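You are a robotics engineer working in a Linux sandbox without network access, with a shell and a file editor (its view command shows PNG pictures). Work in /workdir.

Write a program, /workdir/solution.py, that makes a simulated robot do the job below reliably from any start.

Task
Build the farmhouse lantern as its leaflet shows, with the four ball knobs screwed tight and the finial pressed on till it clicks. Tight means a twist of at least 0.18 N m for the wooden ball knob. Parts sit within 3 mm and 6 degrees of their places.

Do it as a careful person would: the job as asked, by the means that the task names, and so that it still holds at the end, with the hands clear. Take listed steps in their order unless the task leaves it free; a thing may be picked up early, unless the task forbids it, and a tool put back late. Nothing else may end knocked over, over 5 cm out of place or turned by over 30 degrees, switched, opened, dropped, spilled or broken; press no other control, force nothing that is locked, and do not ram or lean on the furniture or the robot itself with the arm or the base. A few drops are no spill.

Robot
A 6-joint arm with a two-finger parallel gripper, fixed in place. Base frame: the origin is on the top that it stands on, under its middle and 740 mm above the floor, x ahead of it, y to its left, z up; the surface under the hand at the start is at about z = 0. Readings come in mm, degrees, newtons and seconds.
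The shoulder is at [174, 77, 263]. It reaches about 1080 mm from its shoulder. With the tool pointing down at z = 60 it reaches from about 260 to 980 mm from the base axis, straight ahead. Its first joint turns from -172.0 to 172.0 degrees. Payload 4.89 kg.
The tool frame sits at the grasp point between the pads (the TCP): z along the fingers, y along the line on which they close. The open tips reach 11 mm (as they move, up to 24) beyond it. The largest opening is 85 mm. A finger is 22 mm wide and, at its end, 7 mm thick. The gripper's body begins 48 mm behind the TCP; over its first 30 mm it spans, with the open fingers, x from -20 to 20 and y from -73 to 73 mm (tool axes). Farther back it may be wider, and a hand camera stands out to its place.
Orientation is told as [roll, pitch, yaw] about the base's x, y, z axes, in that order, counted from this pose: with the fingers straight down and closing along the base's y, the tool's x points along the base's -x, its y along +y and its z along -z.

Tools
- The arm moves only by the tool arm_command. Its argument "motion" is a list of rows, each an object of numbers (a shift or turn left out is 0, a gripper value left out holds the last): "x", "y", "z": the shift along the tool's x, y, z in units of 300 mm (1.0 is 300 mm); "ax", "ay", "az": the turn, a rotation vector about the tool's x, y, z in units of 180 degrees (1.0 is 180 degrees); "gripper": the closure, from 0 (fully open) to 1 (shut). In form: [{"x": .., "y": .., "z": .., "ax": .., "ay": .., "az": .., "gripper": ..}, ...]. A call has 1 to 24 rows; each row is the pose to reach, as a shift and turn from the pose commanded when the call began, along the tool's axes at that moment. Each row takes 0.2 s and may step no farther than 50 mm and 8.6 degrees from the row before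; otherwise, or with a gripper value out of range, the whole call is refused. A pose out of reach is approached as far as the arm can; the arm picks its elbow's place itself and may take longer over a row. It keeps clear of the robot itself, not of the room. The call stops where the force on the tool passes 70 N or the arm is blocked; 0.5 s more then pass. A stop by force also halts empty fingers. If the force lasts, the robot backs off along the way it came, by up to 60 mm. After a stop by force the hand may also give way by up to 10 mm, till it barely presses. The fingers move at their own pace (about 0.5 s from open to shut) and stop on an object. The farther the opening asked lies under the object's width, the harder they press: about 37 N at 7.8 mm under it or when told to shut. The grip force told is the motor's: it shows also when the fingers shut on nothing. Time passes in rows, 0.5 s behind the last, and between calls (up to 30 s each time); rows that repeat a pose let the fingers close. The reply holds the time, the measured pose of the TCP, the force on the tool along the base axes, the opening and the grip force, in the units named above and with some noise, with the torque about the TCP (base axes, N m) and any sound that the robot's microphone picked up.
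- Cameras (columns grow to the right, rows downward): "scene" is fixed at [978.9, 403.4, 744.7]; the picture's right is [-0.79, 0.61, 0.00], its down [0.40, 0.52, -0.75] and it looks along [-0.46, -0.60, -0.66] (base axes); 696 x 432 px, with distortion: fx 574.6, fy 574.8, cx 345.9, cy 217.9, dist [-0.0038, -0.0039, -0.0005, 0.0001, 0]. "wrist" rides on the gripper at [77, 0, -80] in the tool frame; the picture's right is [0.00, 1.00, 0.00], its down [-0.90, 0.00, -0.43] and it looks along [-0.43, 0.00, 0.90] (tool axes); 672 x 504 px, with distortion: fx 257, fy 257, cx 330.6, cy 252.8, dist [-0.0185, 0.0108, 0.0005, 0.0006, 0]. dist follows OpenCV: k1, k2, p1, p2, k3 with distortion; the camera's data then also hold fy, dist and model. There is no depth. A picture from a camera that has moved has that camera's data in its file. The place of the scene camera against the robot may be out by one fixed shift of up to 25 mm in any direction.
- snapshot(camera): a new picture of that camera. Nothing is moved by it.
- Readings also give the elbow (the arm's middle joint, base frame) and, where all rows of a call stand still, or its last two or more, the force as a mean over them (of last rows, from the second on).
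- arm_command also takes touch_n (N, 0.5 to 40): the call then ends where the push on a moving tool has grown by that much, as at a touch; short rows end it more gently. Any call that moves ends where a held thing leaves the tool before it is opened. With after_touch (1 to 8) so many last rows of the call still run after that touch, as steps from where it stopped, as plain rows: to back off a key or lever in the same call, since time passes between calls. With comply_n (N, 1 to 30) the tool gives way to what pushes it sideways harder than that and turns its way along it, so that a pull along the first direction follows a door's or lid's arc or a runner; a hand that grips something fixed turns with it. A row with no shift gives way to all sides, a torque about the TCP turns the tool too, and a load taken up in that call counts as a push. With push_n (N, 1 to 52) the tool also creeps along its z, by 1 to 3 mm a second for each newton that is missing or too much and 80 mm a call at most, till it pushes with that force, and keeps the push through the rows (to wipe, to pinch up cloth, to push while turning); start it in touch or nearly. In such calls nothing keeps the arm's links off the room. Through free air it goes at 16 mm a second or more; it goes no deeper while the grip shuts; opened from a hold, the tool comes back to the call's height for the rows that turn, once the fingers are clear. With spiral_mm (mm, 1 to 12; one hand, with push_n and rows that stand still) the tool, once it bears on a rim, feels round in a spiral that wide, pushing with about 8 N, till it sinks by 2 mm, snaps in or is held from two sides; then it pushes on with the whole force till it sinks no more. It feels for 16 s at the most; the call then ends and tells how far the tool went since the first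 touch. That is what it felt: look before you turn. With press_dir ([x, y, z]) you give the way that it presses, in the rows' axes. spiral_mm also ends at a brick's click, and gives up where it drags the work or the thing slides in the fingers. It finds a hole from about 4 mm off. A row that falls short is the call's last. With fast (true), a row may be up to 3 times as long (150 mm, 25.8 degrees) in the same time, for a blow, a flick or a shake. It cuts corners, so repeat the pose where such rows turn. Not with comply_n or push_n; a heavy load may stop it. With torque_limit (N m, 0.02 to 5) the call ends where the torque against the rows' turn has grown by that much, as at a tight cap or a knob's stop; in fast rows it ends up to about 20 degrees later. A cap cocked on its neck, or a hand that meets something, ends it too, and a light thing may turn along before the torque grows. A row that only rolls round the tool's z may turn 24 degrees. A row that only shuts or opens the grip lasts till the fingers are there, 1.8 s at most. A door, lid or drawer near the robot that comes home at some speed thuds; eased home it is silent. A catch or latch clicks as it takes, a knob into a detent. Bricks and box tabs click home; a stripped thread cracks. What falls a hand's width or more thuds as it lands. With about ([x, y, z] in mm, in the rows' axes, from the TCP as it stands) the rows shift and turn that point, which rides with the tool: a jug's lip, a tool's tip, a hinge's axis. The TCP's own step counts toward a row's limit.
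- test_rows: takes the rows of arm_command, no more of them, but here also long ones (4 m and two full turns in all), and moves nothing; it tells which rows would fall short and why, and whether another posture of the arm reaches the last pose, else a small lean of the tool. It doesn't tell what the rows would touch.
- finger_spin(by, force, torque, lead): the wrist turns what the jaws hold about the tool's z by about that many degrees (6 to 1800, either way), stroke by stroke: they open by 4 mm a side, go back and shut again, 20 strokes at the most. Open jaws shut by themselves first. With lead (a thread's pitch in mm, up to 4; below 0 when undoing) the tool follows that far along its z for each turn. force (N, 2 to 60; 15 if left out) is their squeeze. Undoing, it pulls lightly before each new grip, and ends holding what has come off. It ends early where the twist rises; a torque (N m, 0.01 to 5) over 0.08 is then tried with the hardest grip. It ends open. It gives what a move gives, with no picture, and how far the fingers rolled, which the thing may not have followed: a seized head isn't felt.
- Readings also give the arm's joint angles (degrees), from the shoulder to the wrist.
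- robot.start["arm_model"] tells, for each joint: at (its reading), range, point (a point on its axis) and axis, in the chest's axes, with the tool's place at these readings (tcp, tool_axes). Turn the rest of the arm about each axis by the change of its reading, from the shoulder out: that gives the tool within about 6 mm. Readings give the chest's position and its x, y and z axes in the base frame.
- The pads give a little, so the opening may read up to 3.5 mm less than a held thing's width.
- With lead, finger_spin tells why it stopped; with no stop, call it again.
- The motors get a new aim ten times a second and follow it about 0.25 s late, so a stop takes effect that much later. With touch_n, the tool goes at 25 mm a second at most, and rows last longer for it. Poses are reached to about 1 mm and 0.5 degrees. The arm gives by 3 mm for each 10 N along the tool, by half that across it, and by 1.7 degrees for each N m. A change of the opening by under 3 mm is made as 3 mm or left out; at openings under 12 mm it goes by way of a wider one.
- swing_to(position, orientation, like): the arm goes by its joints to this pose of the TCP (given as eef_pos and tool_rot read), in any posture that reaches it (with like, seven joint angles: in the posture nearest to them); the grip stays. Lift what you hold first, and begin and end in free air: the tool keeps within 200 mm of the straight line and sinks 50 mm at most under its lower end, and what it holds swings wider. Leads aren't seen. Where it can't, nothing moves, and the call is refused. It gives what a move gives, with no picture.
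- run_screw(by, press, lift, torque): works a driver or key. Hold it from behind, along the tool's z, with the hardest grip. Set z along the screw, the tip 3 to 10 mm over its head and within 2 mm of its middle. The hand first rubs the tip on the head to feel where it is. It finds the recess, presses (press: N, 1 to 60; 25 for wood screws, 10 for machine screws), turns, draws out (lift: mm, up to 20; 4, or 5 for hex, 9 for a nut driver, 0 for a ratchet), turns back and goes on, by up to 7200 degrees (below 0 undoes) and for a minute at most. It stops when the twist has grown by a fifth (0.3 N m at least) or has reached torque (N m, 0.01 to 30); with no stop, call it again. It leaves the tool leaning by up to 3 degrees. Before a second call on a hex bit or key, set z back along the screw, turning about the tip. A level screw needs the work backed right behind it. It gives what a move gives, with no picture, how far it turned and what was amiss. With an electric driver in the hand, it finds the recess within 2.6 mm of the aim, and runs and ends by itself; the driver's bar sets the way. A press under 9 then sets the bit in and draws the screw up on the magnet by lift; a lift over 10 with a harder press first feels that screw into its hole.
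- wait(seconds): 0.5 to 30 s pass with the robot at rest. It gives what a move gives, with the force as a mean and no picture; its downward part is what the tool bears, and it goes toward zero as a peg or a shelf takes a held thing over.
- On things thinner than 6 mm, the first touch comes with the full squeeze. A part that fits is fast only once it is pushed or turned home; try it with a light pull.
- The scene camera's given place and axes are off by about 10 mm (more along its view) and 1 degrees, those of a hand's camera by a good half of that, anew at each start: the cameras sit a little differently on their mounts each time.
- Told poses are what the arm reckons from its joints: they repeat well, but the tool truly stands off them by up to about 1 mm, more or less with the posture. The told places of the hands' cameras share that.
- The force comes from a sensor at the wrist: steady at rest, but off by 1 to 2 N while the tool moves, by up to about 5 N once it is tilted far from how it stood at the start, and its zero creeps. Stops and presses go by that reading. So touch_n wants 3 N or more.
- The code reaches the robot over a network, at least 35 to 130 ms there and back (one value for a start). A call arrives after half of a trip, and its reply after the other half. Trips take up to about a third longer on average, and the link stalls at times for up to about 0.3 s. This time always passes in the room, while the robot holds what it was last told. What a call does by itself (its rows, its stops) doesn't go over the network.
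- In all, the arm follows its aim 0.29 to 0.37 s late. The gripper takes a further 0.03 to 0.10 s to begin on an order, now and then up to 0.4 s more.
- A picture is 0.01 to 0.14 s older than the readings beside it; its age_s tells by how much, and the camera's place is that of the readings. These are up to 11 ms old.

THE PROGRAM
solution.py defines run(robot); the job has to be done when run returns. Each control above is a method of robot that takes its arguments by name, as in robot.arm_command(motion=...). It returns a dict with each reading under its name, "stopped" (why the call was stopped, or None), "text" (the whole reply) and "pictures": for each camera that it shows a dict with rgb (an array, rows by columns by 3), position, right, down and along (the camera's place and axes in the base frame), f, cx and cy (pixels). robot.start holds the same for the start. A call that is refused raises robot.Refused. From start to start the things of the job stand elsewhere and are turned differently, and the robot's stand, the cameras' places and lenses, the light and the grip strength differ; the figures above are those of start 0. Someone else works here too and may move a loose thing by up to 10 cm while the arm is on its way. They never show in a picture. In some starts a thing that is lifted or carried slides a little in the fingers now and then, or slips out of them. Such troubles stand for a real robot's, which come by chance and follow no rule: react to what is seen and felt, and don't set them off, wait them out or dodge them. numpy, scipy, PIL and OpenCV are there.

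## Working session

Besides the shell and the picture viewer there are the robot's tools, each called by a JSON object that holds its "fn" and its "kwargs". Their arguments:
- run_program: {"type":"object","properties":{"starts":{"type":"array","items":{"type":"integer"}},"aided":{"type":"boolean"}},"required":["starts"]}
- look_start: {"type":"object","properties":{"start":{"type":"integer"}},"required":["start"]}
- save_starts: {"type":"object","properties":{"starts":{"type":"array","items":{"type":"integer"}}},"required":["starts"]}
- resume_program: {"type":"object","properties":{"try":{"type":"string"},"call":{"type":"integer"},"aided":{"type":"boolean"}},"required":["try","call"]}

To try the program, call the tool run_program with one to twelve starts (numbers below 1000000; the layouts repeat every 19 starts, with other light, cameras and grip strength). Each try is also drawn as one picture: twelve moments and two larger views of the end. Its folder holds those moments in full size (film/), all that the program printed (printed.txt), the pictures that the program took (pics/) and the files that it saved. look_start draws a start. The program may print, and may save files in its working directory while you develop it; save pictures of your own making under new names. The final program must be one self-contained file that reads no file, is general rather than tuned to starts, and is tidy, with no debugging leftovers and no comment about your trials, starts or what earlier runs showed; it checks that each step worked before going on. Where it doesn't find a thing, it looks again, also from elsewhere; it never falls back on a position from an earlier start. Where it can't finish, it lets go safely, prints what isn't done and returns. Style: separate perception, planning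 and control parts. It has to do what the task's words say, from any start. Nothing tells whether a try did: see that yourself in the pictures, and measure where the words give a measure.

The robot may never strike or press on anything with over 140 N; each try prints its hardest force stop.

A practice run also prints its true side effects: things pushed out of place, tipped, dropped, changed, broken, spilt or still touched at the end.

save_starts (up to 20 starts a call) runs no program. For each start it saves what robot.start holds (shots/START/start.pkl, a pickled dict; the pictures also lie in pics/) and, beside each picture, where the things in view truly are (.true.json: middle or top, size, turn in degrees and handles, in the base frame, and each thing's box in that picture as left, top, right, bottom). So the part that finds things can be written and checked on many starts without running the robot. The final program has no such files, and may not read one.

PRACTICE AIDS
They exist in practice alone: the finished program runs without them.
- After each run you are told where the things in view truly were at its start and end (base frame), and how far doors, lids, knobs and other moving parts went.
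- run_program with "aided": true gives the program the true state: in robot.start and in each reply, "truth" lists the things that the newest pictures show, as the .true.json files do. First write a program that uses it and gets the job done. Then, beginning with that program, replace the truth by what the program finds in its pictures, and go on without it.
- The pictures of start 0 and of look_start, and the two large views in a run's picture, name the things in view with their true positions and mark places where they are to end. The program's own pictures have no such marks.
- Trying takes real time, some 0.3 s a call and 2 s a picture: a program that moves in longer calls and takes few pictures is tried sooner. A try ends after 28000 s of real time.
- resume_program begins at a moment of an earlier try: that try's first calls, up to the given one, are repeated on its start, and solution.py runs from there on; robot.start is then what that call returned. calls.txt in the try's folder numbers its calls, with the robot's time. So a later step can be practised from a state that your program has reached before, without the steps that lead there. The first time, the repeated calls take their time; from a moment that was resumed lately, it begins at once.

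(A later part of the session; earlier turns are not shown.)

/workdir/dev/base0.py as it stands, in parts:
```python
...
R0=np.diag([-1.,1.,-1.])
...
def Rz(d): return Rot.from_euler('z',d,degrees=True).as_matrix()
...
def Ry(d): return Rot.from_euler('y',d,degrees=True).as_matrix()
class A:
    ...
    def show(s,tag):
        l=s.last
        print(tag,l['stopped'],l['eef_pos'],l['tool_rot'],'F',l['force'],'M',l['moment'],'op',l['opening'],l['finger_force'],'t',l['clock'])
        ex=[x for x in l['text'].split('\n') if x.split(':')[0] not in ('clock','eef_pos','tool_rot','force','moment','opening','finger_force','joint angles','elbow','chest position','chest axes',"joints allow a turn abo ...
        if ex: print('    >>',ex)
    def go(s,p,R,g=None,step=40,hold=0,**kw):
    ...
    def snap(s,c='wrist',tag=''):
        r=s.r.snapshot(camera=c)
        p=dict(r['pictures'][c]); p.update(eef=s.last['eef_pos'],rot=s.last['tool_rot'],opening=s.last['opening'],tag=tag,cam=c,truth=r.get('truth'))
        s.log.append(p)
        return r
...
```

{"fn": "run_program", "kwargs": {"starts": [10,11,12,13,14,15,16,17,18]}}

```text
start 10: the program ran to its end; ended at 41 s after 29 calls; force stops 0; side effects: none; picture: runs/007_start10/film.png
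truly, at the start (base frame, mm): slate lantern base middle [429.0, -254.0, 98.0], turned -180.0 degrees; candle cup middle [457.0, -381.0, 20.0], turned 12.0 degrees; flameless candle middle [384.0, -409.0, 51.0], turned -180.0 degrees; lantern rail middle [318.0, -105.0, 13.0], turned 136.0 degrees; lantern rail middle [594.0, -160.0, 16.0], turned 4.0 degrees; lantern rail middle [244.0, -227.0, 16.0], turned -179.0 degrees; lantern rail middle [614.0, -226.0, 16.0], turned 177.0 degrees; white spindle middle [276.0, -451.0, 49.0], turned -9.0 degrees; white spindle middle [545.0, -389.0, 49.0], turned -151.0 degrees; white spindle middle [198.0, -428.0, 49.0], turned 155.0 degrees; white spindle middle [599.0, -459.0, 49.0], turned 14.0 degrees; lantern rail middle [244.0, -284.0, 16.0], turned -180.0 degrees; lantern rail middle [614.0, -283.0, 16.0], turned 176.0 degrees; lantern rail middle [244.0, -341.0, 16.0], turned 179.0 degrees; lantern rail middle [649.0, -375.0, 16.0], turned -146.0 degrees; lantern roof middle [51.0, -356.0, 37.0], turned -50.0 degrees
truly, at the end (base frame, mm): slate lantern base middle [429.0, -254.0, 98.0], turned -180.0 degrees; candle cup middle [457.0, -381.0, 20.0], turned 12.0 degrees; flameless candle middle [384.0, -409.0, 51.0], turned -180.0 degrees; lantern rail middle [318.0, -105.0, 13.0], turned 136.0 degrees; lantern rail middle [594.0, -160.0, 16.0], turned 4.0 degrees; lantern rail middle [244.0, -227.0, 16.0], turned -179.0 degrees; lantern rail middle [614.0, -226.0, 16.0], turned 177.0 degrees; white spindle middle [276.0, -451.0, 49.0], turned -9.0 degrees; white spindle middle [545.0, -389.0, 49.0], turned -151.0 degrees; white spindle middle [198.0, -428.0, 49.0], turned 155.0 degrees; white spindle middle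 [599.0, -459.0, 49.0], turned 14.0 degrees; lantern rail middle [244.0, -284.0, 16.0], turned -180.0 degrees; lantern rail middle [614.0, -283.0, 16.0], turned 176.0 degrees; lantern rail middle [244.0, -341.0, 16.0], turned 179.0 degrees; lantern rail middle [649.0, -375.0, 16.0], turned -146.0 degrees; lantern roof middle [51.0, -356.0, 37.0], turned -50.0 degrees

start 11: the program ran to its end; ended at 41 s after 29 calls; force stops 0; side effects: none; picture: runs/007_start11/film.png
truly, at the start (base frame, mm): slate lantern base middle [380.0, -250.0, 98.0], turned -179.0 degrees; candle cup middle [453.0, -444.0, 20.0], turned 95.0 degrees; flameless candle middle [317.0, -421.0, 51.0], turned 137.0 degrees; lantern rail middle [268.0, -83.0, 12.0], turned 128.0 degrees; lantern rail middle [542.0, -177.0, 16.0], turned 24.0 degrees; lantern rail middle [173.0, -118.0, 15.0], turned -91.0 degrees; lantern rail middle [721.0, -139.0, 16.0], turned -107.0 degrees; white spindle middle [448.0, -359.0, 49.0], turned 165.0 degrees; white spindle middle [392.0, -402.0, 49.0], turned -76.0 degrees; white spindle middle [100.0, -515.0, 12.0], turned -1.0 degrees; white spindle middle [583.0, -412.0, 49.0], turned -179.0 degrees; lantern rail middle [196.0, -282.0, 16.0], turned -179.0 degrees; lantern rail middle [566.0, -276.0, 16.0], turned 177.0 degrees; lantern rail middle [197.0, -463.0, 16.0], turned -178.0 degrees; lantern rail middle [567.0, -333.0, 16.0], turned 176.0 degrees; lantern roof middle [43.0, -330.0, 37.0], turned -178.0 degrees
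truly, at the end (base frame, mm): slate lantern base middle [380.0, -250.0, 98.0], turned -179.0 degrees; candle cup middle [453.0, -444.0, 20.0], turned 95.0 degrees; flameless candle middle [317.0, -421.0, 51.0], turned 137.0 degrees; lantern rail middle [268.0, -83.0, 12.0], turned 128.0 degrees; lantern rail middle [542.0, -177.0, 16.0], turned 24.0 degrees; lantern rail middle [173.0, -118.0, 15.0], turned -91.0 degrees; lantern rail middle [721.0, -139.0, 16.0], turned -107.0 degrees; white spindle middle [448.0, -359.0, 49.0], turned 165.0 degrees; white spindle middle [392.0, -402.0, 49.0], turned -76.0 degrees; white spindle middle [100.0, -515.0, 12.0], turned -1.0 degrees; white spindle middle [583.0, -412.0, 49.0], turned -179.0 degrees; lantern rail middle [566.0, -276.0, 16.0], turned 177.0 degrees; lantern rail middle [197.0, -463.0, 16.0], turned -178.0 degrees; lantern rail middle [567.0, -333.0, 16.0], turned 176.0 degrees; lantern roof middle [43.0, -330.0, 37.0], turned -178.0 degrees; wooden ball knob middle [793.0, -188.0, 24.0], turned -113.0 degrees

start 12: the program ran to its end; ended at 41 s after 29 calls; force stops 0; side effects: none; picture: runs/007_start12/film.png
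truly, at the start (base frame, mm): slate lantern base middle [423.0, -101.0, 95.0], turned 121.0 degrees; candle cup middle [474.0, -410.0, 20.0], turned -180.0 degrees; flameless candle middle [353.0, -431.0, 51.0], turned 106.0 degrees; lantern rail middle [244.0, -170.0, 16.0], turned -178.0 degrees; lantern rail middle [614.0, -170.0, 16.0], turned 178.0 degrees; lantern rail middle [244.0, -227.0, 16.0], turned -179.0 degrees; lantern rail middle [763.0, -199.0, 16.0], turned 170.0 degrees; white spindle middle [266.0, -392.0, 49.0], turned -143.0 degrees; white spindle middle [373.0, -364.0, 49.0], turned 96.0 degrees; white spindle middle [241.0, -466.0, 49.0], turned 179.0 degrees; white spindle middle [672.0, -437.0, 49.0], turned 109.0 degrees; lantern rail middle [244.0, -284.0, 16.0], turned -180.0 degrees; lantern rail middle [614.0, -284.0, 16.0], turned 176.0 degrees; lantern rail middle [244.0, -341.0, 16.0], turned 179.0 degrees; lantern rail middle [614.0, -341.0, 16.0], turned 175.0 degrees; lantern roof middle [47.0, -345.0, 37.0], turned -140.0 degrees
truly, at the end (base frame, mm): slate lantern base middle [423.0, -101.0, 95.0], turned 121.0 degrees; candle cup middle [474.0, -410.0, 20.0], turned -180.0 degrees; flameless candle middle [353.0, -431.0, 51.0], turned 106.0 degrees; lantern rail middle [244.0, -170.0, 16.0], turned -178.0 degrees; lantern rail middle [614.0, -170.0, 16.0], turned 178.0 degrees; lantern rail middle [244.0, -227.0, 16.0], turned -179.0 degrees; lantern rail middle [763.0, -199.0, 16.0], turned 170.0 degrees; white spindle middle [672.0, -437.0, 49.0], turned 109.0 degrees; lantern rail middle [244.0, -284.0, 16.0], turned -180.0 degrees; lantern rail middle [614.0, -284.0, 16.0], turned 176.0 degrees; lantern rail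 middle [244.0, -341.0, 16.0], turned 179.0 degrees; lantern rail middle [614.0, -341.0, 16.0], turned 175.0 degrees; lantern roof middle [47.0, -345.0, 37.0], turned -140.0 degrees; wooden ball knob middle [745.0, -102.0, 14.0], turned 0.0 degrees; wooden ball knob middle [804.0, -107.0, 14.0], turned 177.0 degrees; wooden ball knob middle [817.0, -293.0, 24.0], turned -62.0 degrees

start 13: the program ran to its end; ended at 39 s after 29 calls; force stops 0; side effects: none; picture: runs/007_start13/film.png
truly, at the start (base frame, mm): slate lantern base middle [444.0, -186.0, 98.0], turned 11.0 degrees; candle cup middle [494.0, -418.0, 20.0], turned 5.0 degrees; flameless candle middle [402.0, -383.0, 51.0], turned 22.0 degrees; lantern rail middle [244.0, -170.0, 16.0], turned -178.0 degrees; lantern rail middle [614.0, -169.0, 16.0], turned 178.0 degrees; lantern rail middle [244.0, -227.0, 16.0], turned -179.0 degrees; lantern rail middle [614.0, -226.0, 16.0], turned 177.0 degrees; white spindle middle [332.0, -395.0, 49.0], turned -125.0 degrees; white spindle middle [561.0, -440.0, 49.0], turned 35.0 degrees; white spindle middle [197.0, -442.0, 49.0], turned 103.0 degrees; white spindle middle [505.0, -326.0, 49.0], turned 99.0 degrees; lantern rail middle [244.0, -284.0, 16.0], turned -180.0 degrees; lantern rail middle [614.0, -283.0, 16.0], turned 176.0 degrees; lantern rail middle [244.0, -341.0, 16.0], turned 179.0 degrees; lantern rail middle [614.0, -340.0, 16.0], turned 175.0 degrees; lantern roof middle [49.0, -415.0, 37.0], turned 76.0 degrees
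truly, at the end (base frame, mm): slate lantern base middle [444.0, -186.0, 98.0], turned 11.0 degrees; candle cup middle [494.0, -418.0, 20.0], turned 5.0 degrees; flameless candle middle [402.0, -383.0, 51.0], turned 22.0 degrees; lantern rail middle [244.0, -170.0, 16.0], turned -178.0 degrees; lantern rail middle [614.0, -169.0, 16.0], turned 178.0 degrees; lantern rail middle [244.0, -227.0, 16.0], turned -179.0 degrees; lantern rail middle [614.0, -226.0, 16.0], turned 177.0 degrees; white spindle middle [332.0, -395.0, 49.0], turned -125.0 degrees; white spindle middle [561.0, -440.0, 49.0], turned 35.0 degrees; white spindle middle [505.0, -326.0, 49.0], turned 99.0 degrees; lantern rail middle [244.0, -284.0, 16.0], turned -180.0 degrees; lantern rail middle [614.0, -283.0, 16.0], turned 176.0 degrees; lantern rail middle [244.0, -341.0, 16.0], turned 179.0 degrees; lantern rail middle [614.0, -340.0, 16.0], turned 175.0 degrees; lantern roof middle [49.0, -415.0, 37.0], turned 76.0 degrees; wooden ball knob middle [579.0, -13.0, 15.0], turned 15.0 degrees

start 14: the program ran to its end; ended at 41 s after 29 calls; force stops 0; side effects: none; picture: runs/007_start14/film.png
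truly, at the start (base frame, mm): slate lantern base middle [367.0, -249.0, 98.0], turned 73.0 degrees; candle cup middle [452.0, -391.0, 20.0], turned -93.0 degrees; flameless candle middle [334.0, -410.0, 51.0], turned -180.0 degrees; lantern rail middle [218.0, -136.0, 16.0], turned -87.0 degrees; lantern rail middle [564.0, -170.0, 16.0], turned 178.0 degrees; lantern rail middle [194.0, -227.0, 16.0], turned -179.0 degrees; lantern rail middle [564.0, -227.0, 16.0], turned 177.0 degrees; white spindle middle [244.0, -457.0, 49.0], turned 22.0 degrees; white spindle middle [513.0, -463.0, 49.0], turned 69.0 degrees; white spindle middle [103.0, -269.0, 49.0], turned -179.0 degrees; white spindle middle [564.0, -463.0, 49.0], turned 81.0 degrees; lantern rail middle [194.0, -284.0, 16.0], turned -180.0 degrees; lantern rail middle [564.0, -284.0, 16.0], turned 176.0 degrees; lantern rail middle [194.0, -341.0, 16.0], turned 179.0 degrees; lantern rail middle [562.0, -361.0, 16.0], turned -18.0 degrees; lantern roof middle [-46.0, -379.0, 37.0], turned 123.0 degrees
truly, at the end (base frame, mm): slate lantern base middle [367.0, -249.0, 98.0], turned 73.0 degrees; candle cup middle [452.0, -391.0, 20.0], turned -93.0 degrees; flameless candle middle [334.0, -410.0, 51.0], turned -180.0 degrees; lantern rail middle [218.0, -136.0, 16.0], turned -87.0 degrees; lantern rail middle [564.0, -170.0, 16.0], turned 178.0 degrees; lantern rail middle [194.0, -227.0, 16.0], turned -179.0 degrees; lantern rail middle [564.0, -227.0, 16.0], turned 177.0 degrees; white spindle middle [244.0, -457.0, 49.0], turned 22.0 degrees; white spindle middle [513.0, -463.0, 49.0], turned 69.0 degrees; white spindle middle [564.0, -463.0, 49.0], turned 81.0 degrees; lantern rail middle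 [194.0, -284.0, 16.0], turned -180.0 degrees; lantern rail middle [564.0, -284.0, 16.0], turned 176.0 degrees; lantern rail middle [194.0, -341.0, 16.0], turned 179.0 degrees; lantern rail middle [562.0, -361.0, 16.0], turned -18.0 degrees; lantern roof middle [-46.0, -379.0, 37.0], turned 123.0 degrees; wooden ball knob middle [527.0, 7.0, 15.0], turned -133.0 degrees

start 15: the program ran to its end; ended at 41 s after 29 calls; force stops 0; side effects: none; picture: runs/007_start15/film.png
truly, at the start (base frame, mm): slate lantern base middle [431.0, -89.0, 94.0], turned 88.0 degrees; candle cup middle [474.0, -402.0, 20.0], turned 166.0 degrees; flameless candle middle [389.0, -415.0, 51.0], turned 180.0 degrees; lantern rail middle [243.0, -127.0, 15.0], turned -87.0 degrees; lantern rail middle [702.0, -124.0, 12.0], turned 180.0 degrees; lantern rail middle [250.0, -231.0, 16.0], turned -179.0 degrees; lantern rail middle [620.0, -233.0, 16.0], turned 177.0 degrees; white spindle middle [597.0, -400.0, 49.0], turned 3.0 degrees; white spindle middle [689.0, -442.0, 49.0], turned -55.0 degrees; white spindle middle [56.0, -429.0, 49.0], turned 16.0 degrees; white spindle middle [412.0, -320.0, 49.0], turned -26.0 degrees; lantern rail middle [250.0, -288.0, 16.0], turned 180.0 degrees; lantern rail middle [641.0, -287.0, 16.0], turned -173.0 degrees; lantern rail middle [250.0, -345.0, 16.0], turned 179.0 degrees; lantern rail middle [620.0, -347.0, 16.0], turned 175.0 degrees; lantern roof middle [85.0, -333.0, 37.0], turned -178.0 degrees
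truly, at the end (base frame, mm): slate lantern base middle [431.0, -89.0, 94.0], turned 88.0 degrees; candle cup middle [474.0, -402.0, 20.0], turned 166.0 degrees; flameless candle middle [389.0, -415.0, 51.0], turned 180.0 degrees; lantern rail middle [243.0, -127.0, 15.0], turned -87.0 degrees; lantern rail middle [702.0, -124.0, 12.0], turned 180.0 degrees; lantern rail middle [250.0, -231.0, 16.0], turned -179.0 degrees; lantern rail middle [620.0, -233.0, 16.0], turned 177.0 degrees; white spindle middle [597.0, -400.0, 49.0], turned 3.0 degrees; white spindle middle [689.0, -442.0, 49.0], turned -55.0 degrees; white spindle middle [412.0, -320.0, 49.0], turned -26.0 degrees; lantern rail middle [250.0, -288.0, 16.0], turned 180.0 degrees; lantern rail middle [641.0, -287.0, 16.0], turned -173.0 degrees; lantern rail middle [620.0, -347.0, 16.0], turned 175.0 degrees; lantern roof middle [85.0, -333.0, 37.0], turned -178.0 degrees; wooden ball knob middle [731.0, -212.0, 24.0], turned -170.0 degrees; wooden ball knob middle [833.0, -202.0, 24.0], turned 54.0 degrees

start 16: the program ran to its end; ended at 40 s after 29 calls; force stops 0; side effects: none; picture: runs/007_start16/film.png
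truly, at the start (base frame, mm): slate lantern base middle [430.0, -255.0, 98.0], turned 180.0 degrees; candle cup middle [475.0, -410.0, 20.0], turned 180.0 degrees; flameless candle middle [358.0, -448.0, 51.0], turned 2.0 degrees; lantern rail middle [245.0, -170.0, 16.0], turned -178.0 degrees; lantern rail middle [576.0, -160.0, 16.0], turned 141.0 degrees; lantern rail middle [291.0, -115.0, 12.0], turned 179.0 degrees; lantern rail middle [758.0, -114.0, 14.0], turned -88.0 degrees; white spindle middle [346.0, -379.0, 49.0], turned 36.0 degrees; white spindle middle [587.0, -427.0, 49.0], turned 139.0 degrees; white spindle middle [247.0, -426.0, 49.0], turned 68.0 degrees; white spindle middle [416.0, -444.0, 49.0], turned -12.0 degrees; lantern rail middle [245.0, -284.0, 16.0], turned 180.0 degrees; lantern rail middle [615.0, -284.0, 16.0], turned 176.0 degrees; lantern rail middle [245.0, -341.0, 16.0], turned 179.0 degrees; lantern rail middle [615.0, -341.0, 16.0], turned 175.0 degrees; lantern roof middle [60.0, -396.0, 37.0], turned 164.0 degrees
truly, at the end (base frame, mm): slate lantern base middle [430.0, -255.0, 98.0], turned 180.0 degrees; candle cup middle [475.0, -410.0, 20.0], turned 180.0 degrees; lantern rail middle [245.0, -170.0, 16.0], turned -178.0 degrees; lantern rail middle [576.0, -160.0, 16.0], turned 141.0 degrees; lantern rail middle [291.0, -115.0, 12.0], turned 179.0 degrees; lantern rail middle [758.0, -114.0, 14.0], turned -88.0 degrees; white spindle middle [587.0, -427.0, 49.0], turned 139.0 degrees; lantern rail middle [245.0, -284.0, 16.0], turned 180.0 degrees; lantern rail middle [615.0, -284.0, 16.0], turned 176.0 degrees; lantern rail middle [245.0, -341.0, 16.0], turned 179.0 degrees; lantern rail middle [615.0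, -341.0, 16.0], turned 175.0 degrees; wooden ball knob middle [752.0, -229.0, 24.0], turned 162.0 degrees; wooden ball knob middle [598.0, -30.0, 15.0], turned -130.0 degrees; wooden ball knob middle [702.0, -387.0, 24.0], turned 172.0 degrees; wooden ball knob middle [677.0, -497.0, 14.0], turned 178.0 degrees; white finial middle [794.0, -409.0, 20.0], turned 11.0 degrees

start 17: the program ran to its end; ended at 39 s after 29 calls; force stops 0; side effects: none; picture: runs/007_start17/film.png
truly, at the start (base frame, mm): slate lantern base middle [484.0, -142.0, 97.0], turned 113.0 degrees; candle cup middle [502.0, -443.0, 20.0], turned -180.0 degrees; flameless candle middle [433.0, -320.0, 51.0], turned -91.0 degrees; lantern rail middle [294.0, -170.0, 16.0], turned -178.0 degrees; lantern rail middle [658.0, -2.0, 7.0], turned 39.0 degrees; lantern rail middle [294.0, -227.0, 16.0], turned -179.0 degrees; lantern rail middle [664.0, -226.0, 16.0], turned 177.0 degrees; white spindle middle [488.0, -282.0, 49.0], turned 141.0 degrees; white spindle middle [550.0, -301.0, 49.0], turned 46.0 degrees; white spindle middle [213.0, -458.0, 49.0], turned 8.0 degrees; white spindle middle [684.0, -442.0, 49.0], turned -89.0 degrees; lantern rail middle [294.0, -284.0, 16.0], turned -180.0 degrees; lantern rail middle [664.0, -283.0, 16.0], turned 176.0 degrees; lantern rail middle [305.0, -429.0, 16.0], turned 29.0 degrees; lantern rail middle [664.0, -340.0, 16.0], turned 175.0 degrees; lantern roof middle [69.0, -342.0, 37.0], turned -165.0 degrees
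truly, at the end (base frame, mm): slate lantern base middle [484.0, -142.0, 97.0], turned 113.0 degrees; candle cup middle [502.0, -443.0, 20.0], turned -180.0 degrees; flameless candle middle [433.0, -320.0, 51.0], turned -91.0 degrees; lantern rail middle [294.0, -170.0, 16.0], turned -178.0 degrees; lantern rail middle [658.0, -2.0, 7.0], turned 39.0 degrees; lantern rail middle [294.0, -227.0, 16.0], turned -179.0 degrees; lantern rail middle [664.0, -226.0, 16.0], turned 177.0 degrees; white spindle middle [488.0, -282.0, 49.0], turned 141.0 degrees; white spindle middle [550.0, -301.0, 49.0], turned 46.0 degrees; white spindle middle [213.0, -458.0, 49.0], turned 8.0 degrees; white spindle middle [684.0, -442.0, 49.0], turned -89.0 degrees; lantern rail middle [294.0, -284.0, 16.0], turned -180.0 degrees; lantern rail middle [664.0, -283.0, 16.0], turned 176.0 degrees; lantern rail middle [664.0, -340.0, 16.0], turned 175.0 degrees; lantern roof middle [69.0, -342.0, 37.0], turned -165.0 degrees; wooden ball knob middle [762.0, -32.0, 15.0], turned -140.0 degrees

start 18: the program ran to its end; ended at 42 s after 29 calls; force stops 0; side effects: none; picture: runs/007_start18/film.png
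truly, at the start (base frame, mm): slate lantern base middle [429.0, -255.0, 98.0], turned -180.0 degrees; candle cup middle [486.0, -415.0, 20.0], turned 65.0 degrees; flameless candle middle [391.0, -383.0, 51.0], turned 134.0 degrees; lantern rail middle [265.0, -107.0, 14.0], turned 86.0 degrees; lantern rail middle [614.0, -169.0, 16.0], turned 178.0 degrees; lantern rail middle [244.0, -227.0, 16.0], turned -179.0 degrees; lantern rail middle [611.0, -92.0, 7.0], turned 13.0 degrees; white spindle middle [294.0, -420.0, 49.0], turned -180.0 degrees; white spindle middle [680.0, -396.0, 49.0], turned 110.0 degrees; white spindle middle [236.0, -461.0, 49.0], turned 68.0 degrees; white spindle middle [619.0, -443.0, 49.0], turned -46.0 degrees; lantern rail middle [244.0, -284.0, 16.0], turned -180.0 degrees; lantern rail middle [614.0, -283.0, 16.0], turned 176.0 degrees; lantern rail middle [244.0, -341.0, 16.0], turned 179.0 degrees; lantern rail middle [614.0, -340.0, 16.0], turned 175.0 degrees; lantern roof middle [51.0, -396.0, 37.0], turned 18.0 degrees
truly, at the end (base frame, mm): slate lantern base middle [429.0, -255.0, 98.0], turned -180.0 degrees; candle cup middle [486.0, -415.0, 20.0], turned 65.0 degrees; flameless candle middle [391.0, -383.0, 51.0], turned 134.0 degrees; lantern rail middle [265.0, -107.0, 14.0], turned 86.0 degrees; lantern rail middle [614.0, -169.0, 16.0], turned 178.0 degrees; lantern rail middle [244.0, -227.0, 16.0], turned -179.0 degrees; lantern rail middle [611.0, -92.0, 7.0], turned 13.0 degrees; white spindle middle [294.0, -420.0, 49.0], turned -180.0 degrees; white spindle middle [680.0, -396.0, 49.0], turned 110.0 degrees; white spindle middle [236.0, -461.0, 49.0], turned 68.0 degrees; white spindle middle [619.0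, -443.0, 49.0], turned -46.0 degrees; lantern rail middle [244.0, -284.0, 16.0], turned -180.0 degrees; lantern rail middle [614.0, -283.0, 16.0], turned 176.0 degrees; lantern rail middle [244.0, -341.0, 16.0], turned 179.0 degrees; lantern rail middle [614.0, -340.0, 16.0], turned 175.0 degrees; lantern roof middle [51.0, -396.0, 37.0], turned 18.0 degrees
```

```bash
cd /workdir
mkdir -p src; cat > src/00_head.py <<'E'
"""Builds the farmhouse lantern as its leaflet shows.

The file has five parts: geometry, the kit's shapes, perception, planning and control; the job itself comes last.
Lengths are in mm, angles in degrees, forces in newtons.
"""
import itertools
from dataclasses import dataclass, field

import cv2
import numpy as np
from scipy import ndimage
from scipy.optimize import least_squares
from scipy.spatial.transform import Rotation


class Trouble(Exception):
    """A step did not go as planned."""


# ======================================================================================================================
# Geometry: poses are 4 x 4 matrices
# ======================================================================================================================

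EX, EY, EZ = np.eye(3)
FINGERS_DOWN = np.diag([-1.0, 1.0, -1.0])


def unit(v):
    v = np.asarray(v, float)
    return v / np.maximum(np.linalg.norm(v, axis=-1, keepdims=True), 1e-9)


def spin(axis, degrees=1.0):
    return Rotation.from_rotvec(np.asarray(axis, float) * degrees, degrees=True).as_matrix()


def turn_of(rot):
    return Rotation.from_matrix(rot[:3, :3]).as_rotvec(degrees=True)


def pose(place=(0, 0, 0), rot=None):
    out = np.eye(4)
    out[:3, 3] = place
    if rot is not None:
        out[:3, :3] = rot
    return out


def inv(frame):
    return pose(-frame[:3, :3].T @ frame[:3, 3], frame[:3, :3].T)


def apply(frame, points):
    return np.asarray(points, float) @ frame[:3, :3].T + frame[:3, 3]


def shifted(frame, by):
    return pose(frame[:3, 3] + by, frame[:3, :3])


def nudged(frame, step):
    """The frame shifted by step[:3] and turned about its origin by step[3:]."""
    return pose(frame[:3, 3] + step[:3], spin(step[3:]) @ frame[:3, :3])


def angle_between(a, b):
    return float(np.degrees(np.arccos(np.clip(unit(a) @ unit(b), -1, 1))))


def align(a, b):
    """The least rotation that takes direction a to direction b."""
    axis = np.cross(a, b)
    if np.linalg.norm(axis) < 1e-9:
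        axis = np.cross(a, EX if abs(unit(a)[0]) < 0.9 else EY)
    return spin(unit(axis), angle_between(a, b))


def heading(v):
    return float(np.degrees(np.arctan2(v[1], v[0])))


def level(degrees):
    return spin(EZ, degrees)[:, 0]


def wrap(degrees):
    return (degrees + 180.0) % 360.0 - 180.0


def hand_down(yaw, lean=0.0):
    """The hand's attitude with the camera looking towards yaw; a positive lean points the fingers back from there."""
    return spin(EZ, yaw) @ spin(EY, lean) @ FINGERS_DOWN


def hand_yaw(frame):
    return heading(frame[:3, 1]) - 90.0


def box_corners(low, high):
    return np.array(list(itertools.product(*zip(low, high))), float)
E
cat > src/20_camera.py <<'E'


# ======================================================================================================================
# Perception
# ======================================================================================================================

class Camera:
    """The hand camera: its lens, its place on the hand and its colour cast."""

    def __init__(self, picture, tool):
        self.focal = np.array([picture["f"], picture.get("fy", picture["f"])], float)
        self.centre = np.array([picture["cx"], picture["cy"]], float)
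        self.dist = np.array(picture.get("dist", np.zeros(5)), float)
        self.size = np.array(picture["rgb"].shape[1::-1])
        self.told_mount = pose(CAMERA_PLACE, tool[:3, :3].T @ self.told_axes(picture))
        self.mount = self.told_mount
        self.cast = np.zeros(3, np.float32)

    @staticmethod
    def told_axes(picture):
        return Rotation.from_matrix(np.c_[picture["right"], picture["down"], picture["along"]]).as_matrix()

    def pixels(self, local):
        """Pixels of points given in the camera's frame; those out of its field go far outside the picture."""
        xy = local[..., :2] / np.maximum(local[..., 2:], 1e-3)
        xy = np.clip(xy, -2.5, 2.5)
        x, y = xy[..., 0], xy[..., 1]
        k1, k2, p1, p2, k3 = self.dist
        r2 = x * x + y * y
        gain = 1 + r2 * (k1 + r2 * (k2 + r2 * k3))
        bent = np.stack([x * gain + 2 * p1 * x * y + p2 * (r2 + 2 * x * x),
                         y * gain + p1 * (r2 + 2 * y * y) + 2 * p2 * x * y], -1)
        return bent * self.focal + self.centre

    def rays(self, pixels):
        matrix = np.array([[self.focal[0], 0, self.centre[0]], [0, self.focal[1], self.centre[1]], [0, 0, 1]])
        xy = cv2.undistortPoints(np.asarray(pixels, float).reshape(-1, 1, 2), matrix, self.dist)[:, 0]
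        return np.c_[xy, np.ones(len(xy))]


class View:
    """One picture of the hand camera, with the pose of the hand that took it."""

    def __init__(self, camera, picture, place, opening):
        self.camera = camera
        self.rgb = np.ascontiguousarray(picture["rgb"])
        self.tool = pose(place, camera.told_axes(picture) @ camera.told_mount[:3, :3].T)
        self.opening = opening
        self._free = self._tones = None

    def refresh(self):
        self._free = self._tones = None

    @property
    def frame(self):
        return self.tool @ self.camera.mount

    @property
    def eye(self):
        return self.frame[:3, 3]

    def project(self, points):
        return self.camera.pixels(apply(inv(self.frame), points))

    def rays(self, pixels):
        return unit(self.camera.rays(pixels) @ self.frame[:3, :3].T)

    @property
    def tones(self):
        """Log brightness, redness and yellowness, freed of the colour cast."""
        if self._tones is None:
            log = np.log(cv2.GaussianBlur(self.rgb.astype(np.float32), (0, 0), 0.6) + 12.0) - self.camera.cast
            r, g, b = log[..., 0], log[..., 1], log[..., 2]
            self._tones = np.dstack([(r + g + b) / 3, r - g, g - b])
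        return self._tones

    @property
    def free(self):
        """1 where the picture is not hidden by the hand itself."""
        if self._free is None:
            mask = np.ones(self.rgb.shape[:2], np.uint8)
            for block in finger_blocks(self.opening):
                outline = self.camera.pixels(apply(inv(self.camera.mount), block))
                cv2.fillConvexPoly(mask, cv2.convexHull(np.round(outline).astype(np.int32)), 0)
            mask[[0, -1]] = mask[:, [0, -1]] = 0
            self._free = cv2.erode(mask, np.ones((5, 5), np.uint8))
        return self._free

    def sample(self, pixels, image=None):
        pixels = np.asarray(pixels, np.float32)
        grid = pixels if pixels.ndim == 3 else pixels[:, None]
        out = cv2.remap(self.tones if image is None else image, grid, None, cv2.INTER_LINEAR)
        return out if pixels.ndim == 3 else out[:, 0]

    def sees(self, pixels):
        return self.sample(pixels, self.free) > 0


def matched_rays(views):
    """Pairs of rays (in the camera's frame) that see the same speck of the room in two views."""
    sift = cv2.SIFT_create(1200, contrastThreshold=0.012, enable_precise_upscale=True)
    found = []
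    for view in views:
        mask = cv2.erode(view.free, np.ones((41, 41), np.uint8))
        marks, looks = sift.detectAndCompute(cv2.cvtColor(view.rgb, cv2.COLOR_RGB2GRAY), mask)
        found.append((view.camera.rays([m.pt for m in marks]), looks) if len(marks) > 8 else None)
    matcher, pairs = cv2.BFMatcher(), []
    for i, j in itertools.combinations(range(len(views)), 2):
        if found[i] and found[j]:
            for best, second in matcher.knnMatch(found[i][1], found[j][1], k=2):
                if best.distance < 0.72 * second.distance:
                    pairs.append((i, j, *found[i][0][best.queryIdx], *found[j][0][best.trainIdx]))
    return np.array(pairs).reshape(-1, 8)


def calibrate(camera, views):
    """Finds where the camera truly sits on the hand; gives the specks that it located on the way."""
    pairs = matched_rays(views)
    tools = np.array([view.tool for view in views])

    def meet(step, pairs):
        frames = tools @ nudged(camera.told_mount, step)
        first, second = frames[pairs[:, 0].astype(int)], frames[pairs[:, 1].astype(int)]
        a = np.einsum("nij,nj->ni", first[:, :3, :3], pairs[:, 2:5])
        b = np.einsum("nij,nj->ni", second[:, :3, :3], pairs[:, 5:8])
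        across, apart = np.cross(a, b), second[:, :3, 3] - first[:, :3, 3]
        square = (across ** 2).sum(1) + 1e-12
        far_a = (np.cross(apart, b) * across).sum(1) / square
        far_b = (np.cross(apart, a) * across).sum(1) / square
        miss = (apart * across).sum(1) / np.sqrt(square) / (np.hypot(far_a, far_b) + 1e-6) * camera.focal[0]
        return miss, first[:, :3, 3] + far_a[:, None] * a

    miss, specks = meet(np.zeros(6), pairs)
    pairs = pairs[(abs(miss) < 16) & (specks[:, 2] > -50) & (specks[:, 2] < 280)]
    if len(pairs) < 60:
        raise Trouble("the hand camera could not be calibrated")
    step = np.zeros(6)
    for scale in (4.0, 1.2, 0.35):
        step = least_squares(lambda s: meet(s, pairs)[0], step, loss="cauchy", f_scale=scale).x
    camera.mount = nudged(camera.told_mount, step)
    for view in views:
        view.refresh()
    miss, specks = meet(step, pairs)
    return specks[abs(miss) < 0.6]
E
cat > src/10_shapes.py <<'E'


# ======================================================================================================================
# Shapes of the hand and of the kit
# ======================================================================================================================

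CAMERA_PLACE = (77.0, 0.0, -80.0)
FULL_OPENING = 85.3


def tip_reach(opening):
    """How far the finger tips stand out beyond the TCP."""
    return np.sqrt(57.0 ** 2 - (opening / 2 - 4.5) ** 2) - 32.0


def finger_blocks(opening):
    """Corner points of convex blocks that hold the fingers and the palm, in the tool's frame."""
    inner, tip = opening / 2, tip_reach(opening)
    knuckle = np.interp(opening, [0, 25, 85], [-68, -72, -95])
    outlines = [(11.5, [(inner, tip), (inner + 8, tip), (inner + 12, tip - 8), (inner + 13, tip - 39), (inner, tip - 39)]),
                (15.0, [(inner, tip - 38), (inner + 14, tip - 37), (inner + 33, tip - 47), (inner + 30, tip - 58),
                        (inner, tip - 58)]),
                (20.0, [(inner, tip - 55), (inner + 14, tip - 50), (20, -90), (5, -85)]),
                (15.0, [(inner + 16, tip - 50), (inner + 33, tip - 47), (71, knuckle), (50, knuckle)])]
    blocks = [np.array([(x, side * y, z) for y, z in outline for x in (-half, half)])
              for half, outline in outlines for side in (-1, 1)]
    blocks.append(np.vstack([box_corners((-16, -20, -48), (16, 20, -56)), box_corners((-21, -42, -75), (21, 42, -95))]))
    return blocks
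E
cat > dev/lib.py <<'E'
import glob,pickle,json,os,sys,time
src=''.join(open(f).read() for f in sorted(glob.glob('/workdir/src/*.py')))
open('/tmp/_all.py','w').write(src)
exec(compile(src,'/tmp/_all.py','exec'))
np.set_printoptions(precision=2,suppress=True,linewidth=170)
def survey_dir(i): return [d for d in glob.glob(f'/workdir/runs/00[567]_start{i}')][0]
def start_camera(i):
    s=pickle.load(open(f'/workdir/shots/{i%19}/start.pkl','rb'))
    return Camera(s['pictures']['wrist'],pose(s['eef_pos'],Rotation.from_euler('xyz',s['tool_rot'],degrees=True).as_matrix()@FINGERS_DOWN))
def load_old(d,cam):
    V=[]
    for p in pickle.load(open(d+'/log.pkl','rb')):
        if p['cam']!='wrist': continue
        p['rgb']=cv2.imdecode(p['png'],1); v=View(cam,p,p['eef'],p['opening']); v.tag=p['tag']; V.append(v)
    return V
def survey(i):
    cam=start_camera(i); V=load_old(survey_dir(i),cam); f=f'/workdir/dev/cal{i}.pkl'
    if os.path.exists(f): cam.mount,sp=pickle.load(open(f,'rb'))
    else:
        sp=calibrate(cam,V); pickle.dump((cam.mount,sp),open(f,'wb'))
    return cam,V,sp
def truth(i):
    return json.load(open(f'/workdir/shots/{i%19}/pics/000_scene.true.json'))['things']
def save(name,rgb): cv2.imwrite(f'/workdir/v/{name}.png',np.ascontiguousarray(np.clip(rgb,0,255).astype(np.uint8)[...,::-1]))
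def tile(ims,n):
    h=max(i.shape[0] for i in ims);w=max(i.shape[1] for i in ims)
    ims=[np.pad(i,((0,h-i.shape[0]),(0,w-i.shape[1]),(0,0))) for i in ims]
    ims+= [np.zeros_like(ims[0])]*(-len(ims)%n)
    return np.vstack([np.hstack(ims[k:k+n]) for k in range(0,len(ims),n)])
E
cat > /tmp/a.py <<'E'
exec(open('/workdir/dev/lib.py').read())
ims=[]
for i in range(19):
    t=time.time();cam,V,sp=survey(i)
    z=sp[:,2];h=ndimage.gaussian_filter1d(np.histogram(z,np.arange(-10,20,.1))[0].astype(float),6);zs=np.arange(-10,20,.1)[:-1]+.05
    print(i,'%.1fs'%(time.time()-t),len(sp),cam.mount[:3,3]-cam.told_mount[:3,3],turn_of(cam.mount@inv(cam.told_mount)),'table %.1f mat %.1f'%(zs[np.argmax(h*(zs<4.5))],zs[np.argmax(h*(zs>5)*(zs<13))]))
    if i in (1,12,17,3):
        xs,ys=np.meshgrid(np.arange(-150,1050,1.25),np.arange(100,-600,-1.25))
        G=np.dstack([xs,ys,np.full_like(xs,18)]);st=[]
        for v in V:
            px=v.project(G);o=v.sample(px,v.rgb).astype('f4');d=unit(G-v.eye)
            o[~v.sees(px)|(d[...,2]>-0.62)]=np.nan;st.append(o)
        ims.append(np.nan_to_num(np.nanmedian(st,0)))
save('a',tile(ims,2))
v=V[0];save('b',v.rgb*(0.6+0.4*v.free[...,None])+60*(1-v.free[...,None]))
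E
python3 /tmp/a.py 2>&1 | grep -v -i warn
```

```text
  ims.append(np.nan_to_num(np.nanmedian(st,0)))
0 1.4s 652 [13.49 -1.64 -6.56] [-0.17 -0.34 -0.09] table -0.1 mat 8.9
1 1.4s 959 [-2.06 -2.95  1.13] [-0.44  0.19 -0.12] table 0.8 mat 9.0
2 1.3s 894 [-6.61  2.    5.87] [ 0.28 -0.48  0.19] table 0.0 mat 8.4
3 1.1s 973 [-0.54  3.5  10.18] [ 0.03 -0.26 -0.4 ] table -0.5 mat 8.3
4 1.3s 701 [-1.45 -5.93  2.73] [-0.11 -0.16 -0.19] table 0.6 mat 9.0
5 1.3s 869 [0.25 5.44 1.52] [-0.1   0.03  0.43] table -1.6 mat 8.9
6 1.3s 1083 [-0.59  0.78  7.08] [0.1  0.42 0.5 ] table 0.0 mat 8.8
7 1.4s 1026 [ 3.02  5.75 -8.3 ] [-0.32  0.24  0.  ] table -0.5 mat 7.6
8 1.3s 626 [ 1.13  4.91 -5.71] [-0.14  0.23 -0.18] table -0.1 mat 8.7
9 1.3s 983 [-10.56   0.82  15.79] [ 0.1   0.   -0.02] table -0.7 mat 8.3
10 1.3s 932 [ 2.63 -0.73  3.89] [-0.34  0.4  -0.2 ] table 0.8 mat 9.6
11 1.2s 787 [-1.29 -0.12  1.47] [ 0.2  0.2 -0.2] table 0.1 mat 8.1
12 1.3s 1308 [ 0.4   4.25 -9.9 ] [0.27 0.15 0.16] table -0.1 mat 9.0
13 1.3s 788 [-5.63 -2.    6.98] [-0.13  0.18  0.2 ] table 0.0 mat 9.0
14 1.3s 976 [-7.31  2.83  6.89] [-0.46  0.22 -0.43] table -0.4 mat 8.5
15 1.4s 779 [-1.58  4.   -2.32] [ 0.42 -0.03  0.25] table -0.7 mat 8.3
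16 1.3s 680 [ 4.1  -0.86  0.49] [-0.14 -1.04  0.21] table 0.0 mat 9.1
17 1.4s 602 [-2.67  1.76 -9.75] [ 0.   -0.27 -0.26] table 3.0 mat 12.9
18 1.3s 1414 [-8.15  2.65  5.29] [ 0.22  0.49 -0.19] table -0.3 mat 8.7
```

View /workdir/v/a.png

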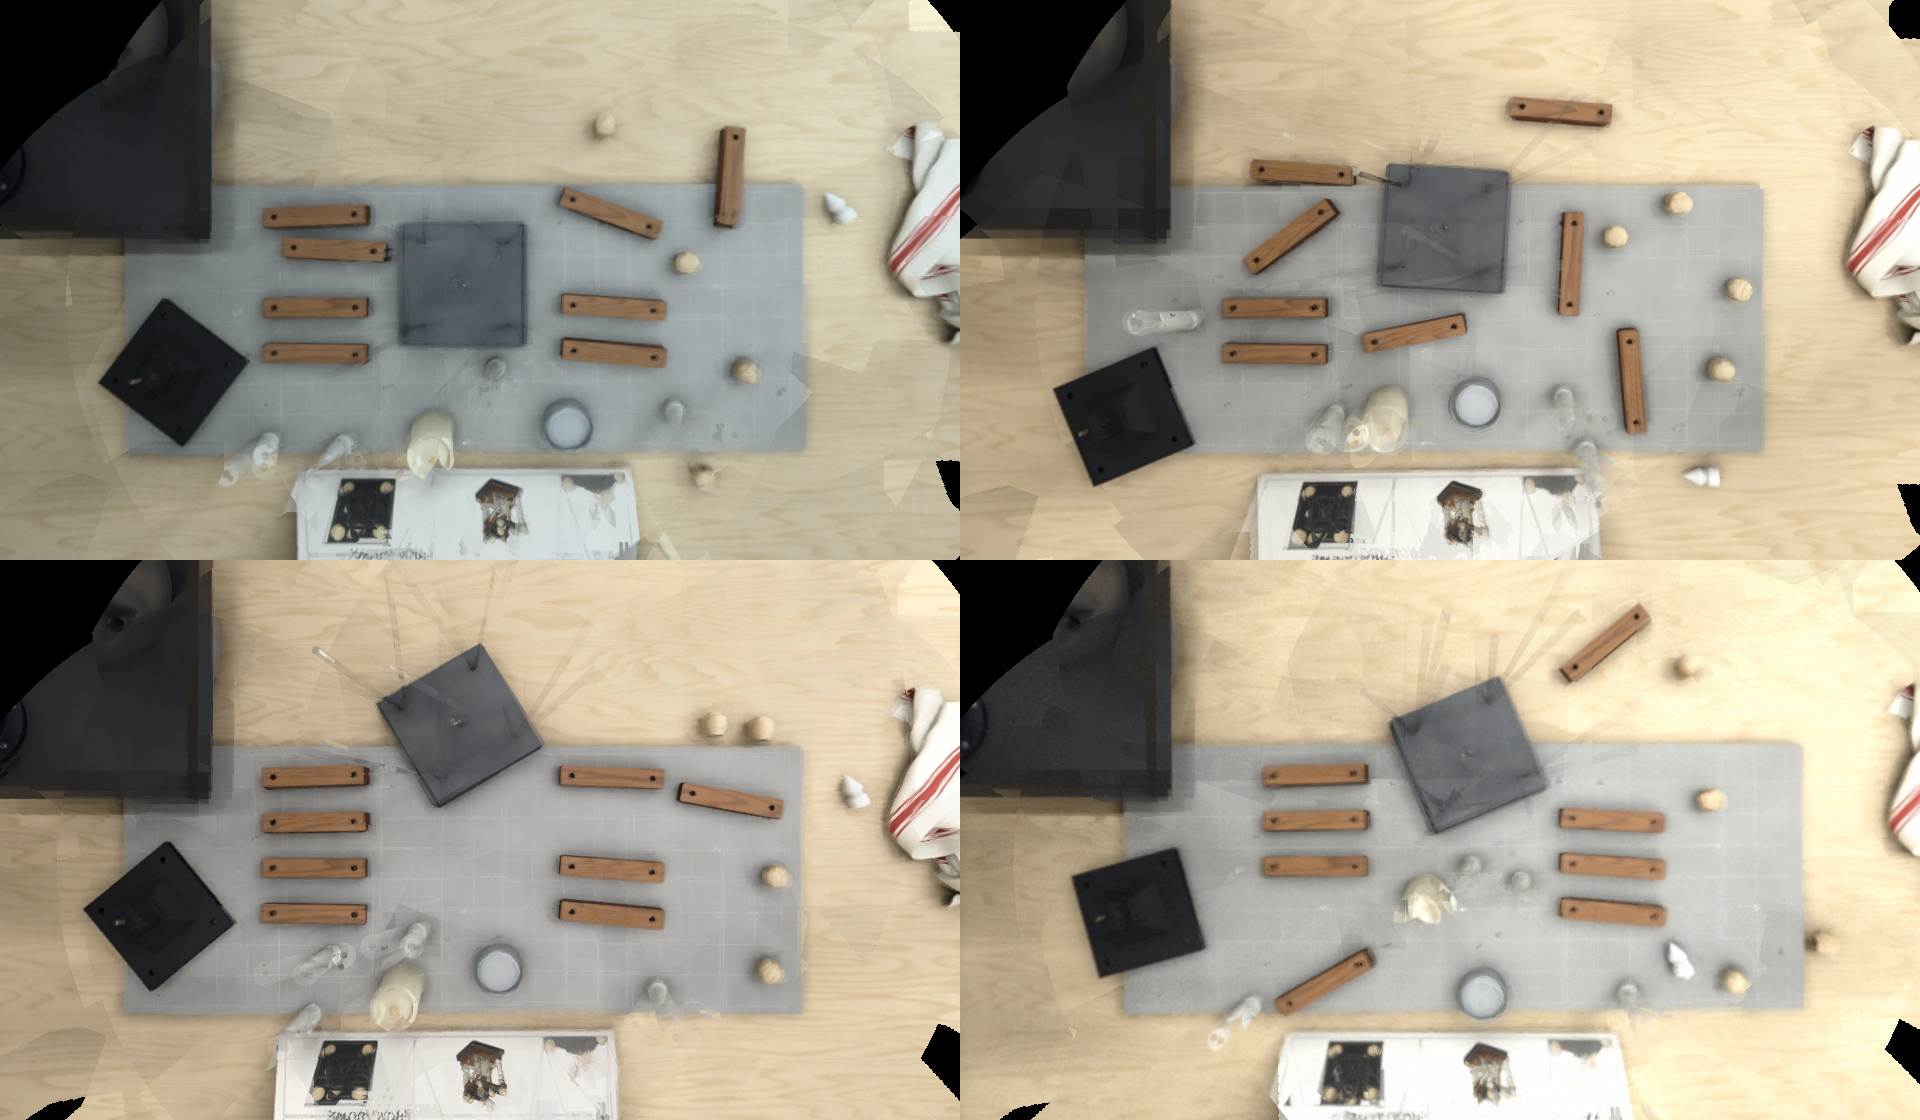

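View /workdir/v/b.png

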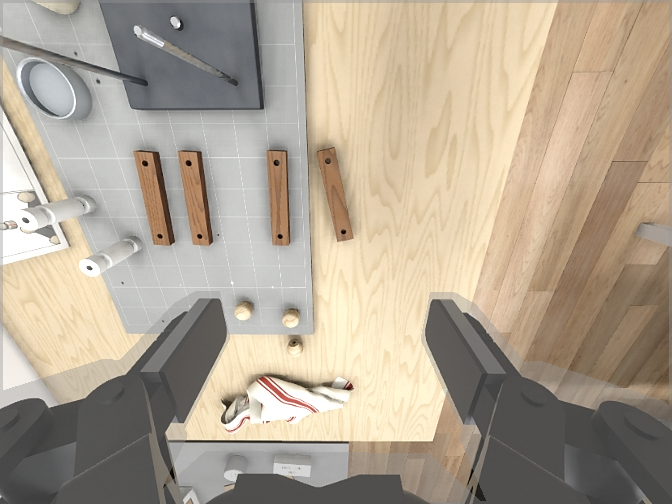

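```bash
cd /workdir; cat dev/base0.py > solution.py;  sed -i 's/^        l=s.last$/        l=s.last\n        if not l["stopped"]: return/' solution.py; cat >> solution.py <<'E'
def run(robot):
    a=A(robot)
    p,R=a.pose()
    def look(tag,t,yaw,lean,dist,off=0,up=False):
        R=Rz(yaw)@Ry(lean)@R0
        ang=np.radians(25.5-off)
        d=R@np.array([-np.sin(ang),0,np.cos(ang)])
        P=np.array(t)-d*dist-R@np.array([77,0,-80])
        if up:
            p,Ra=a.pose(); a.go([p[0],p[1],290],Ra); a.go([P[0],P[1],290],R)
        a.go(P,R,hold=2); a.snap(tag=tag)
    B=[423,-101,100]
    look('base',B,31,0,270,10,True); look('base',B,-59,0,270,10); look('base',B,-149,0,270,10); look('base',B,-149,-25,330,5); look('base',B,-59,-25,330,5);look('base',B,31,-15,330,5)
    K=[775,-105,14]
    look('knob',K,0,0,140,10,True); look('knob',K,90,0,140,10); look('knob',K,90,-30,170,0); look('knob',K,0,-30,170,0); look('knob',K,-90,-30,170,0)
    K=[817,-293,24]
    look('knob2',K,0,-35,160,0,True); look('knob2',K,-60,-35,160,0); look('knob2',K,-60,0,130,10)
    F=[917,-190,11]
    look('finial',F,0,0,125,15,True); look('finial',F,-60,0,125,15); look('finial',F,40,0,125,15); look('finial',F,100,-25,150,0)
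    F=[614,-310,20]
    look('rail',F,0,0,170,15,True); look('rail',F,-90,0,170,15);look('rail',F,-90,-20,190,0)
    F=[672,-437,60]
    look('spindle',F,-90,0,170,10,True); look('spindle',F,-20,-30,210,0); look('spindle',F,-60,-30,210,0)
    F=[474,-410,25]
    look('cup',F,-90,0,170,10,True); look('cup',F,-30,0,170,10); look('cup',F,-90,-25,200,0)
    F=[353,-431,60]
    look('candle',F,-90,0,190,10,True); look('candle',F,-150,-25,240,0); look('candle',F,-120,-25,240,0)
    F=[47,-345,40]
    look('roof',F,-180,0,200,10,True); look('roof',F,-215,0,200,10); look('roof',F,-180,-20,240,0); look('roof',F,-210,-25,240,0)
    a.save()
E
```

```text
(no output)
```

{"fn": "run_program", "kwargs": {"starts": [12]}}

```text
start 12: the program ran to its end; ended at 128 s after 86 calls; force stops 0; side effects: none; picture: runs/008_start12/film.png
truly, at the start (base frame, mm): slate lantern base middle [423.0, -101.0, 95.0], turned 121.0 degrees; candle cup middle [474.0, -410.0, 20.0], turned -180.0 degrees; flameless candle middle [353.0, -431.0, 51.0], turned 106.0 degrees; lantern rail middle [244.0, -170.0, 16.0], turned -178.0 degrees; lantern rail middle [614.0, -170.0, 16.0], turned 178.0 degrees; lantern rail middle [244.0, -227.0, 16.0], turned -179.0 degrees; lantern rail middle [763.0, -199.0, 16.0], turned 170.0 degrees; white spindle middle [266.0, -392.0, 49.0], turned -143.0 degrees; white spindle middle [373.0, -364.0, 49.0], turned 96.0 degrees; white spindle middle [241.0, -466.0, 49.0], turned 179.0 degrees; white spindle middle [672.0, -437.0, 49.0], turned 109.0 degrees; lantern rail middle [244.0, -284.0, 16.0], turned -180.0 degrees; lantern rail middle [614.0, -284.0, 16.0], turned 176.0 degrees; lantern rail middle [244.0, -341.0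, 16.0], turned 179.0 degrees; lantern rail middle [614.0, -341.0, 16.0], turned 175.0 degrees; lantern roof middle [47.0, -345.0, 37.0], turned -140.0 degrees
truly, at the end (base frame, mm): slate lantern base middle [423.0, -101.0, 95.0], turned 121.0 degrees; candle cup middle [474.0, -410.0, 20.0], turned -180.0 degrees; flameless candle middle [353.0, -431.0, 51.0], turned 106.0 degrees; lantern rail middle [244.0, -170.0, 16.0], turned -178.0 degrees; lantern rail middle [614.0, -170.0, 16.0], turned 178.0 degrees; lantern rail middle [244.0, -227.0, 16.0], turned -179.0 degrees; lantern rail middle [763.0, -199.0, 16.0], turned 170.0 degrees; white spindle middle [266.0, -392.0, 49.0], turned -143.0 degrees; white spindle middle [373.0, -364.0, 49.0], turned 96.0 degrees; white spindle middle [241.0, -466.0, 49.0], turned 179.0 degrees; white spindle middle [672.0, -437.0, 49.0], turned 109.0 degrees; lantern rail middle [244.0, -284.0, 16.0], turned -180.0 degrees; lantern rail middle [614.0, -284.0, 16.0], turned 176.0 degrees; lantern rail middle [244.0, -341.0, 16.0], turned 179.0 degrees; lantern rail middle [614.0, -341.0, 16.0], turned 175.0 degrees; lantern roof middle [47.0, -345.0, 37.0], turned -140.0 degrees
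go [355.1  12.  291.3] stopped in row 14: the arm was blocked (forearm on something outside); the commanded pose is now the measured one [369.0, 12.6, 289.0] [-0.2, -24.7, -59.0] F [0.2, 1.2, -0.3] M [-0.18, -0.02, -0.05] op 85.3 0.0 t 19.3
    >> ['mean force: [-0.64, 1.47, -1.52]', 'the forearm leant on something, up to 86 N', 'hardest press of base, trunk or arm so far: 85 N', 'stops so far: 1', 'stopped in row 14: the arm was blocked (forearm on something outside); the commanded pose is now the measured one']
go [ 340.2 -150.7  311.3] stopped in row 4: the arm was blocked; the commanded pose is now the measured one [378.3, -4.6, 290.1] [-1.2, -23.6, -48.6] F [-0.2, 1.3, -0.9] M [-0.21, -0.08, -0.04] op 85.3 0.1 t 21.4
    >> ['the forearm leant on something, up to 40 N', 'hardest press of base, trunk or arm so far: 85 N', 'stops so far: 2', 'stopped in row 4: the arm was blocked; the commanded pose is now the measured one']
```

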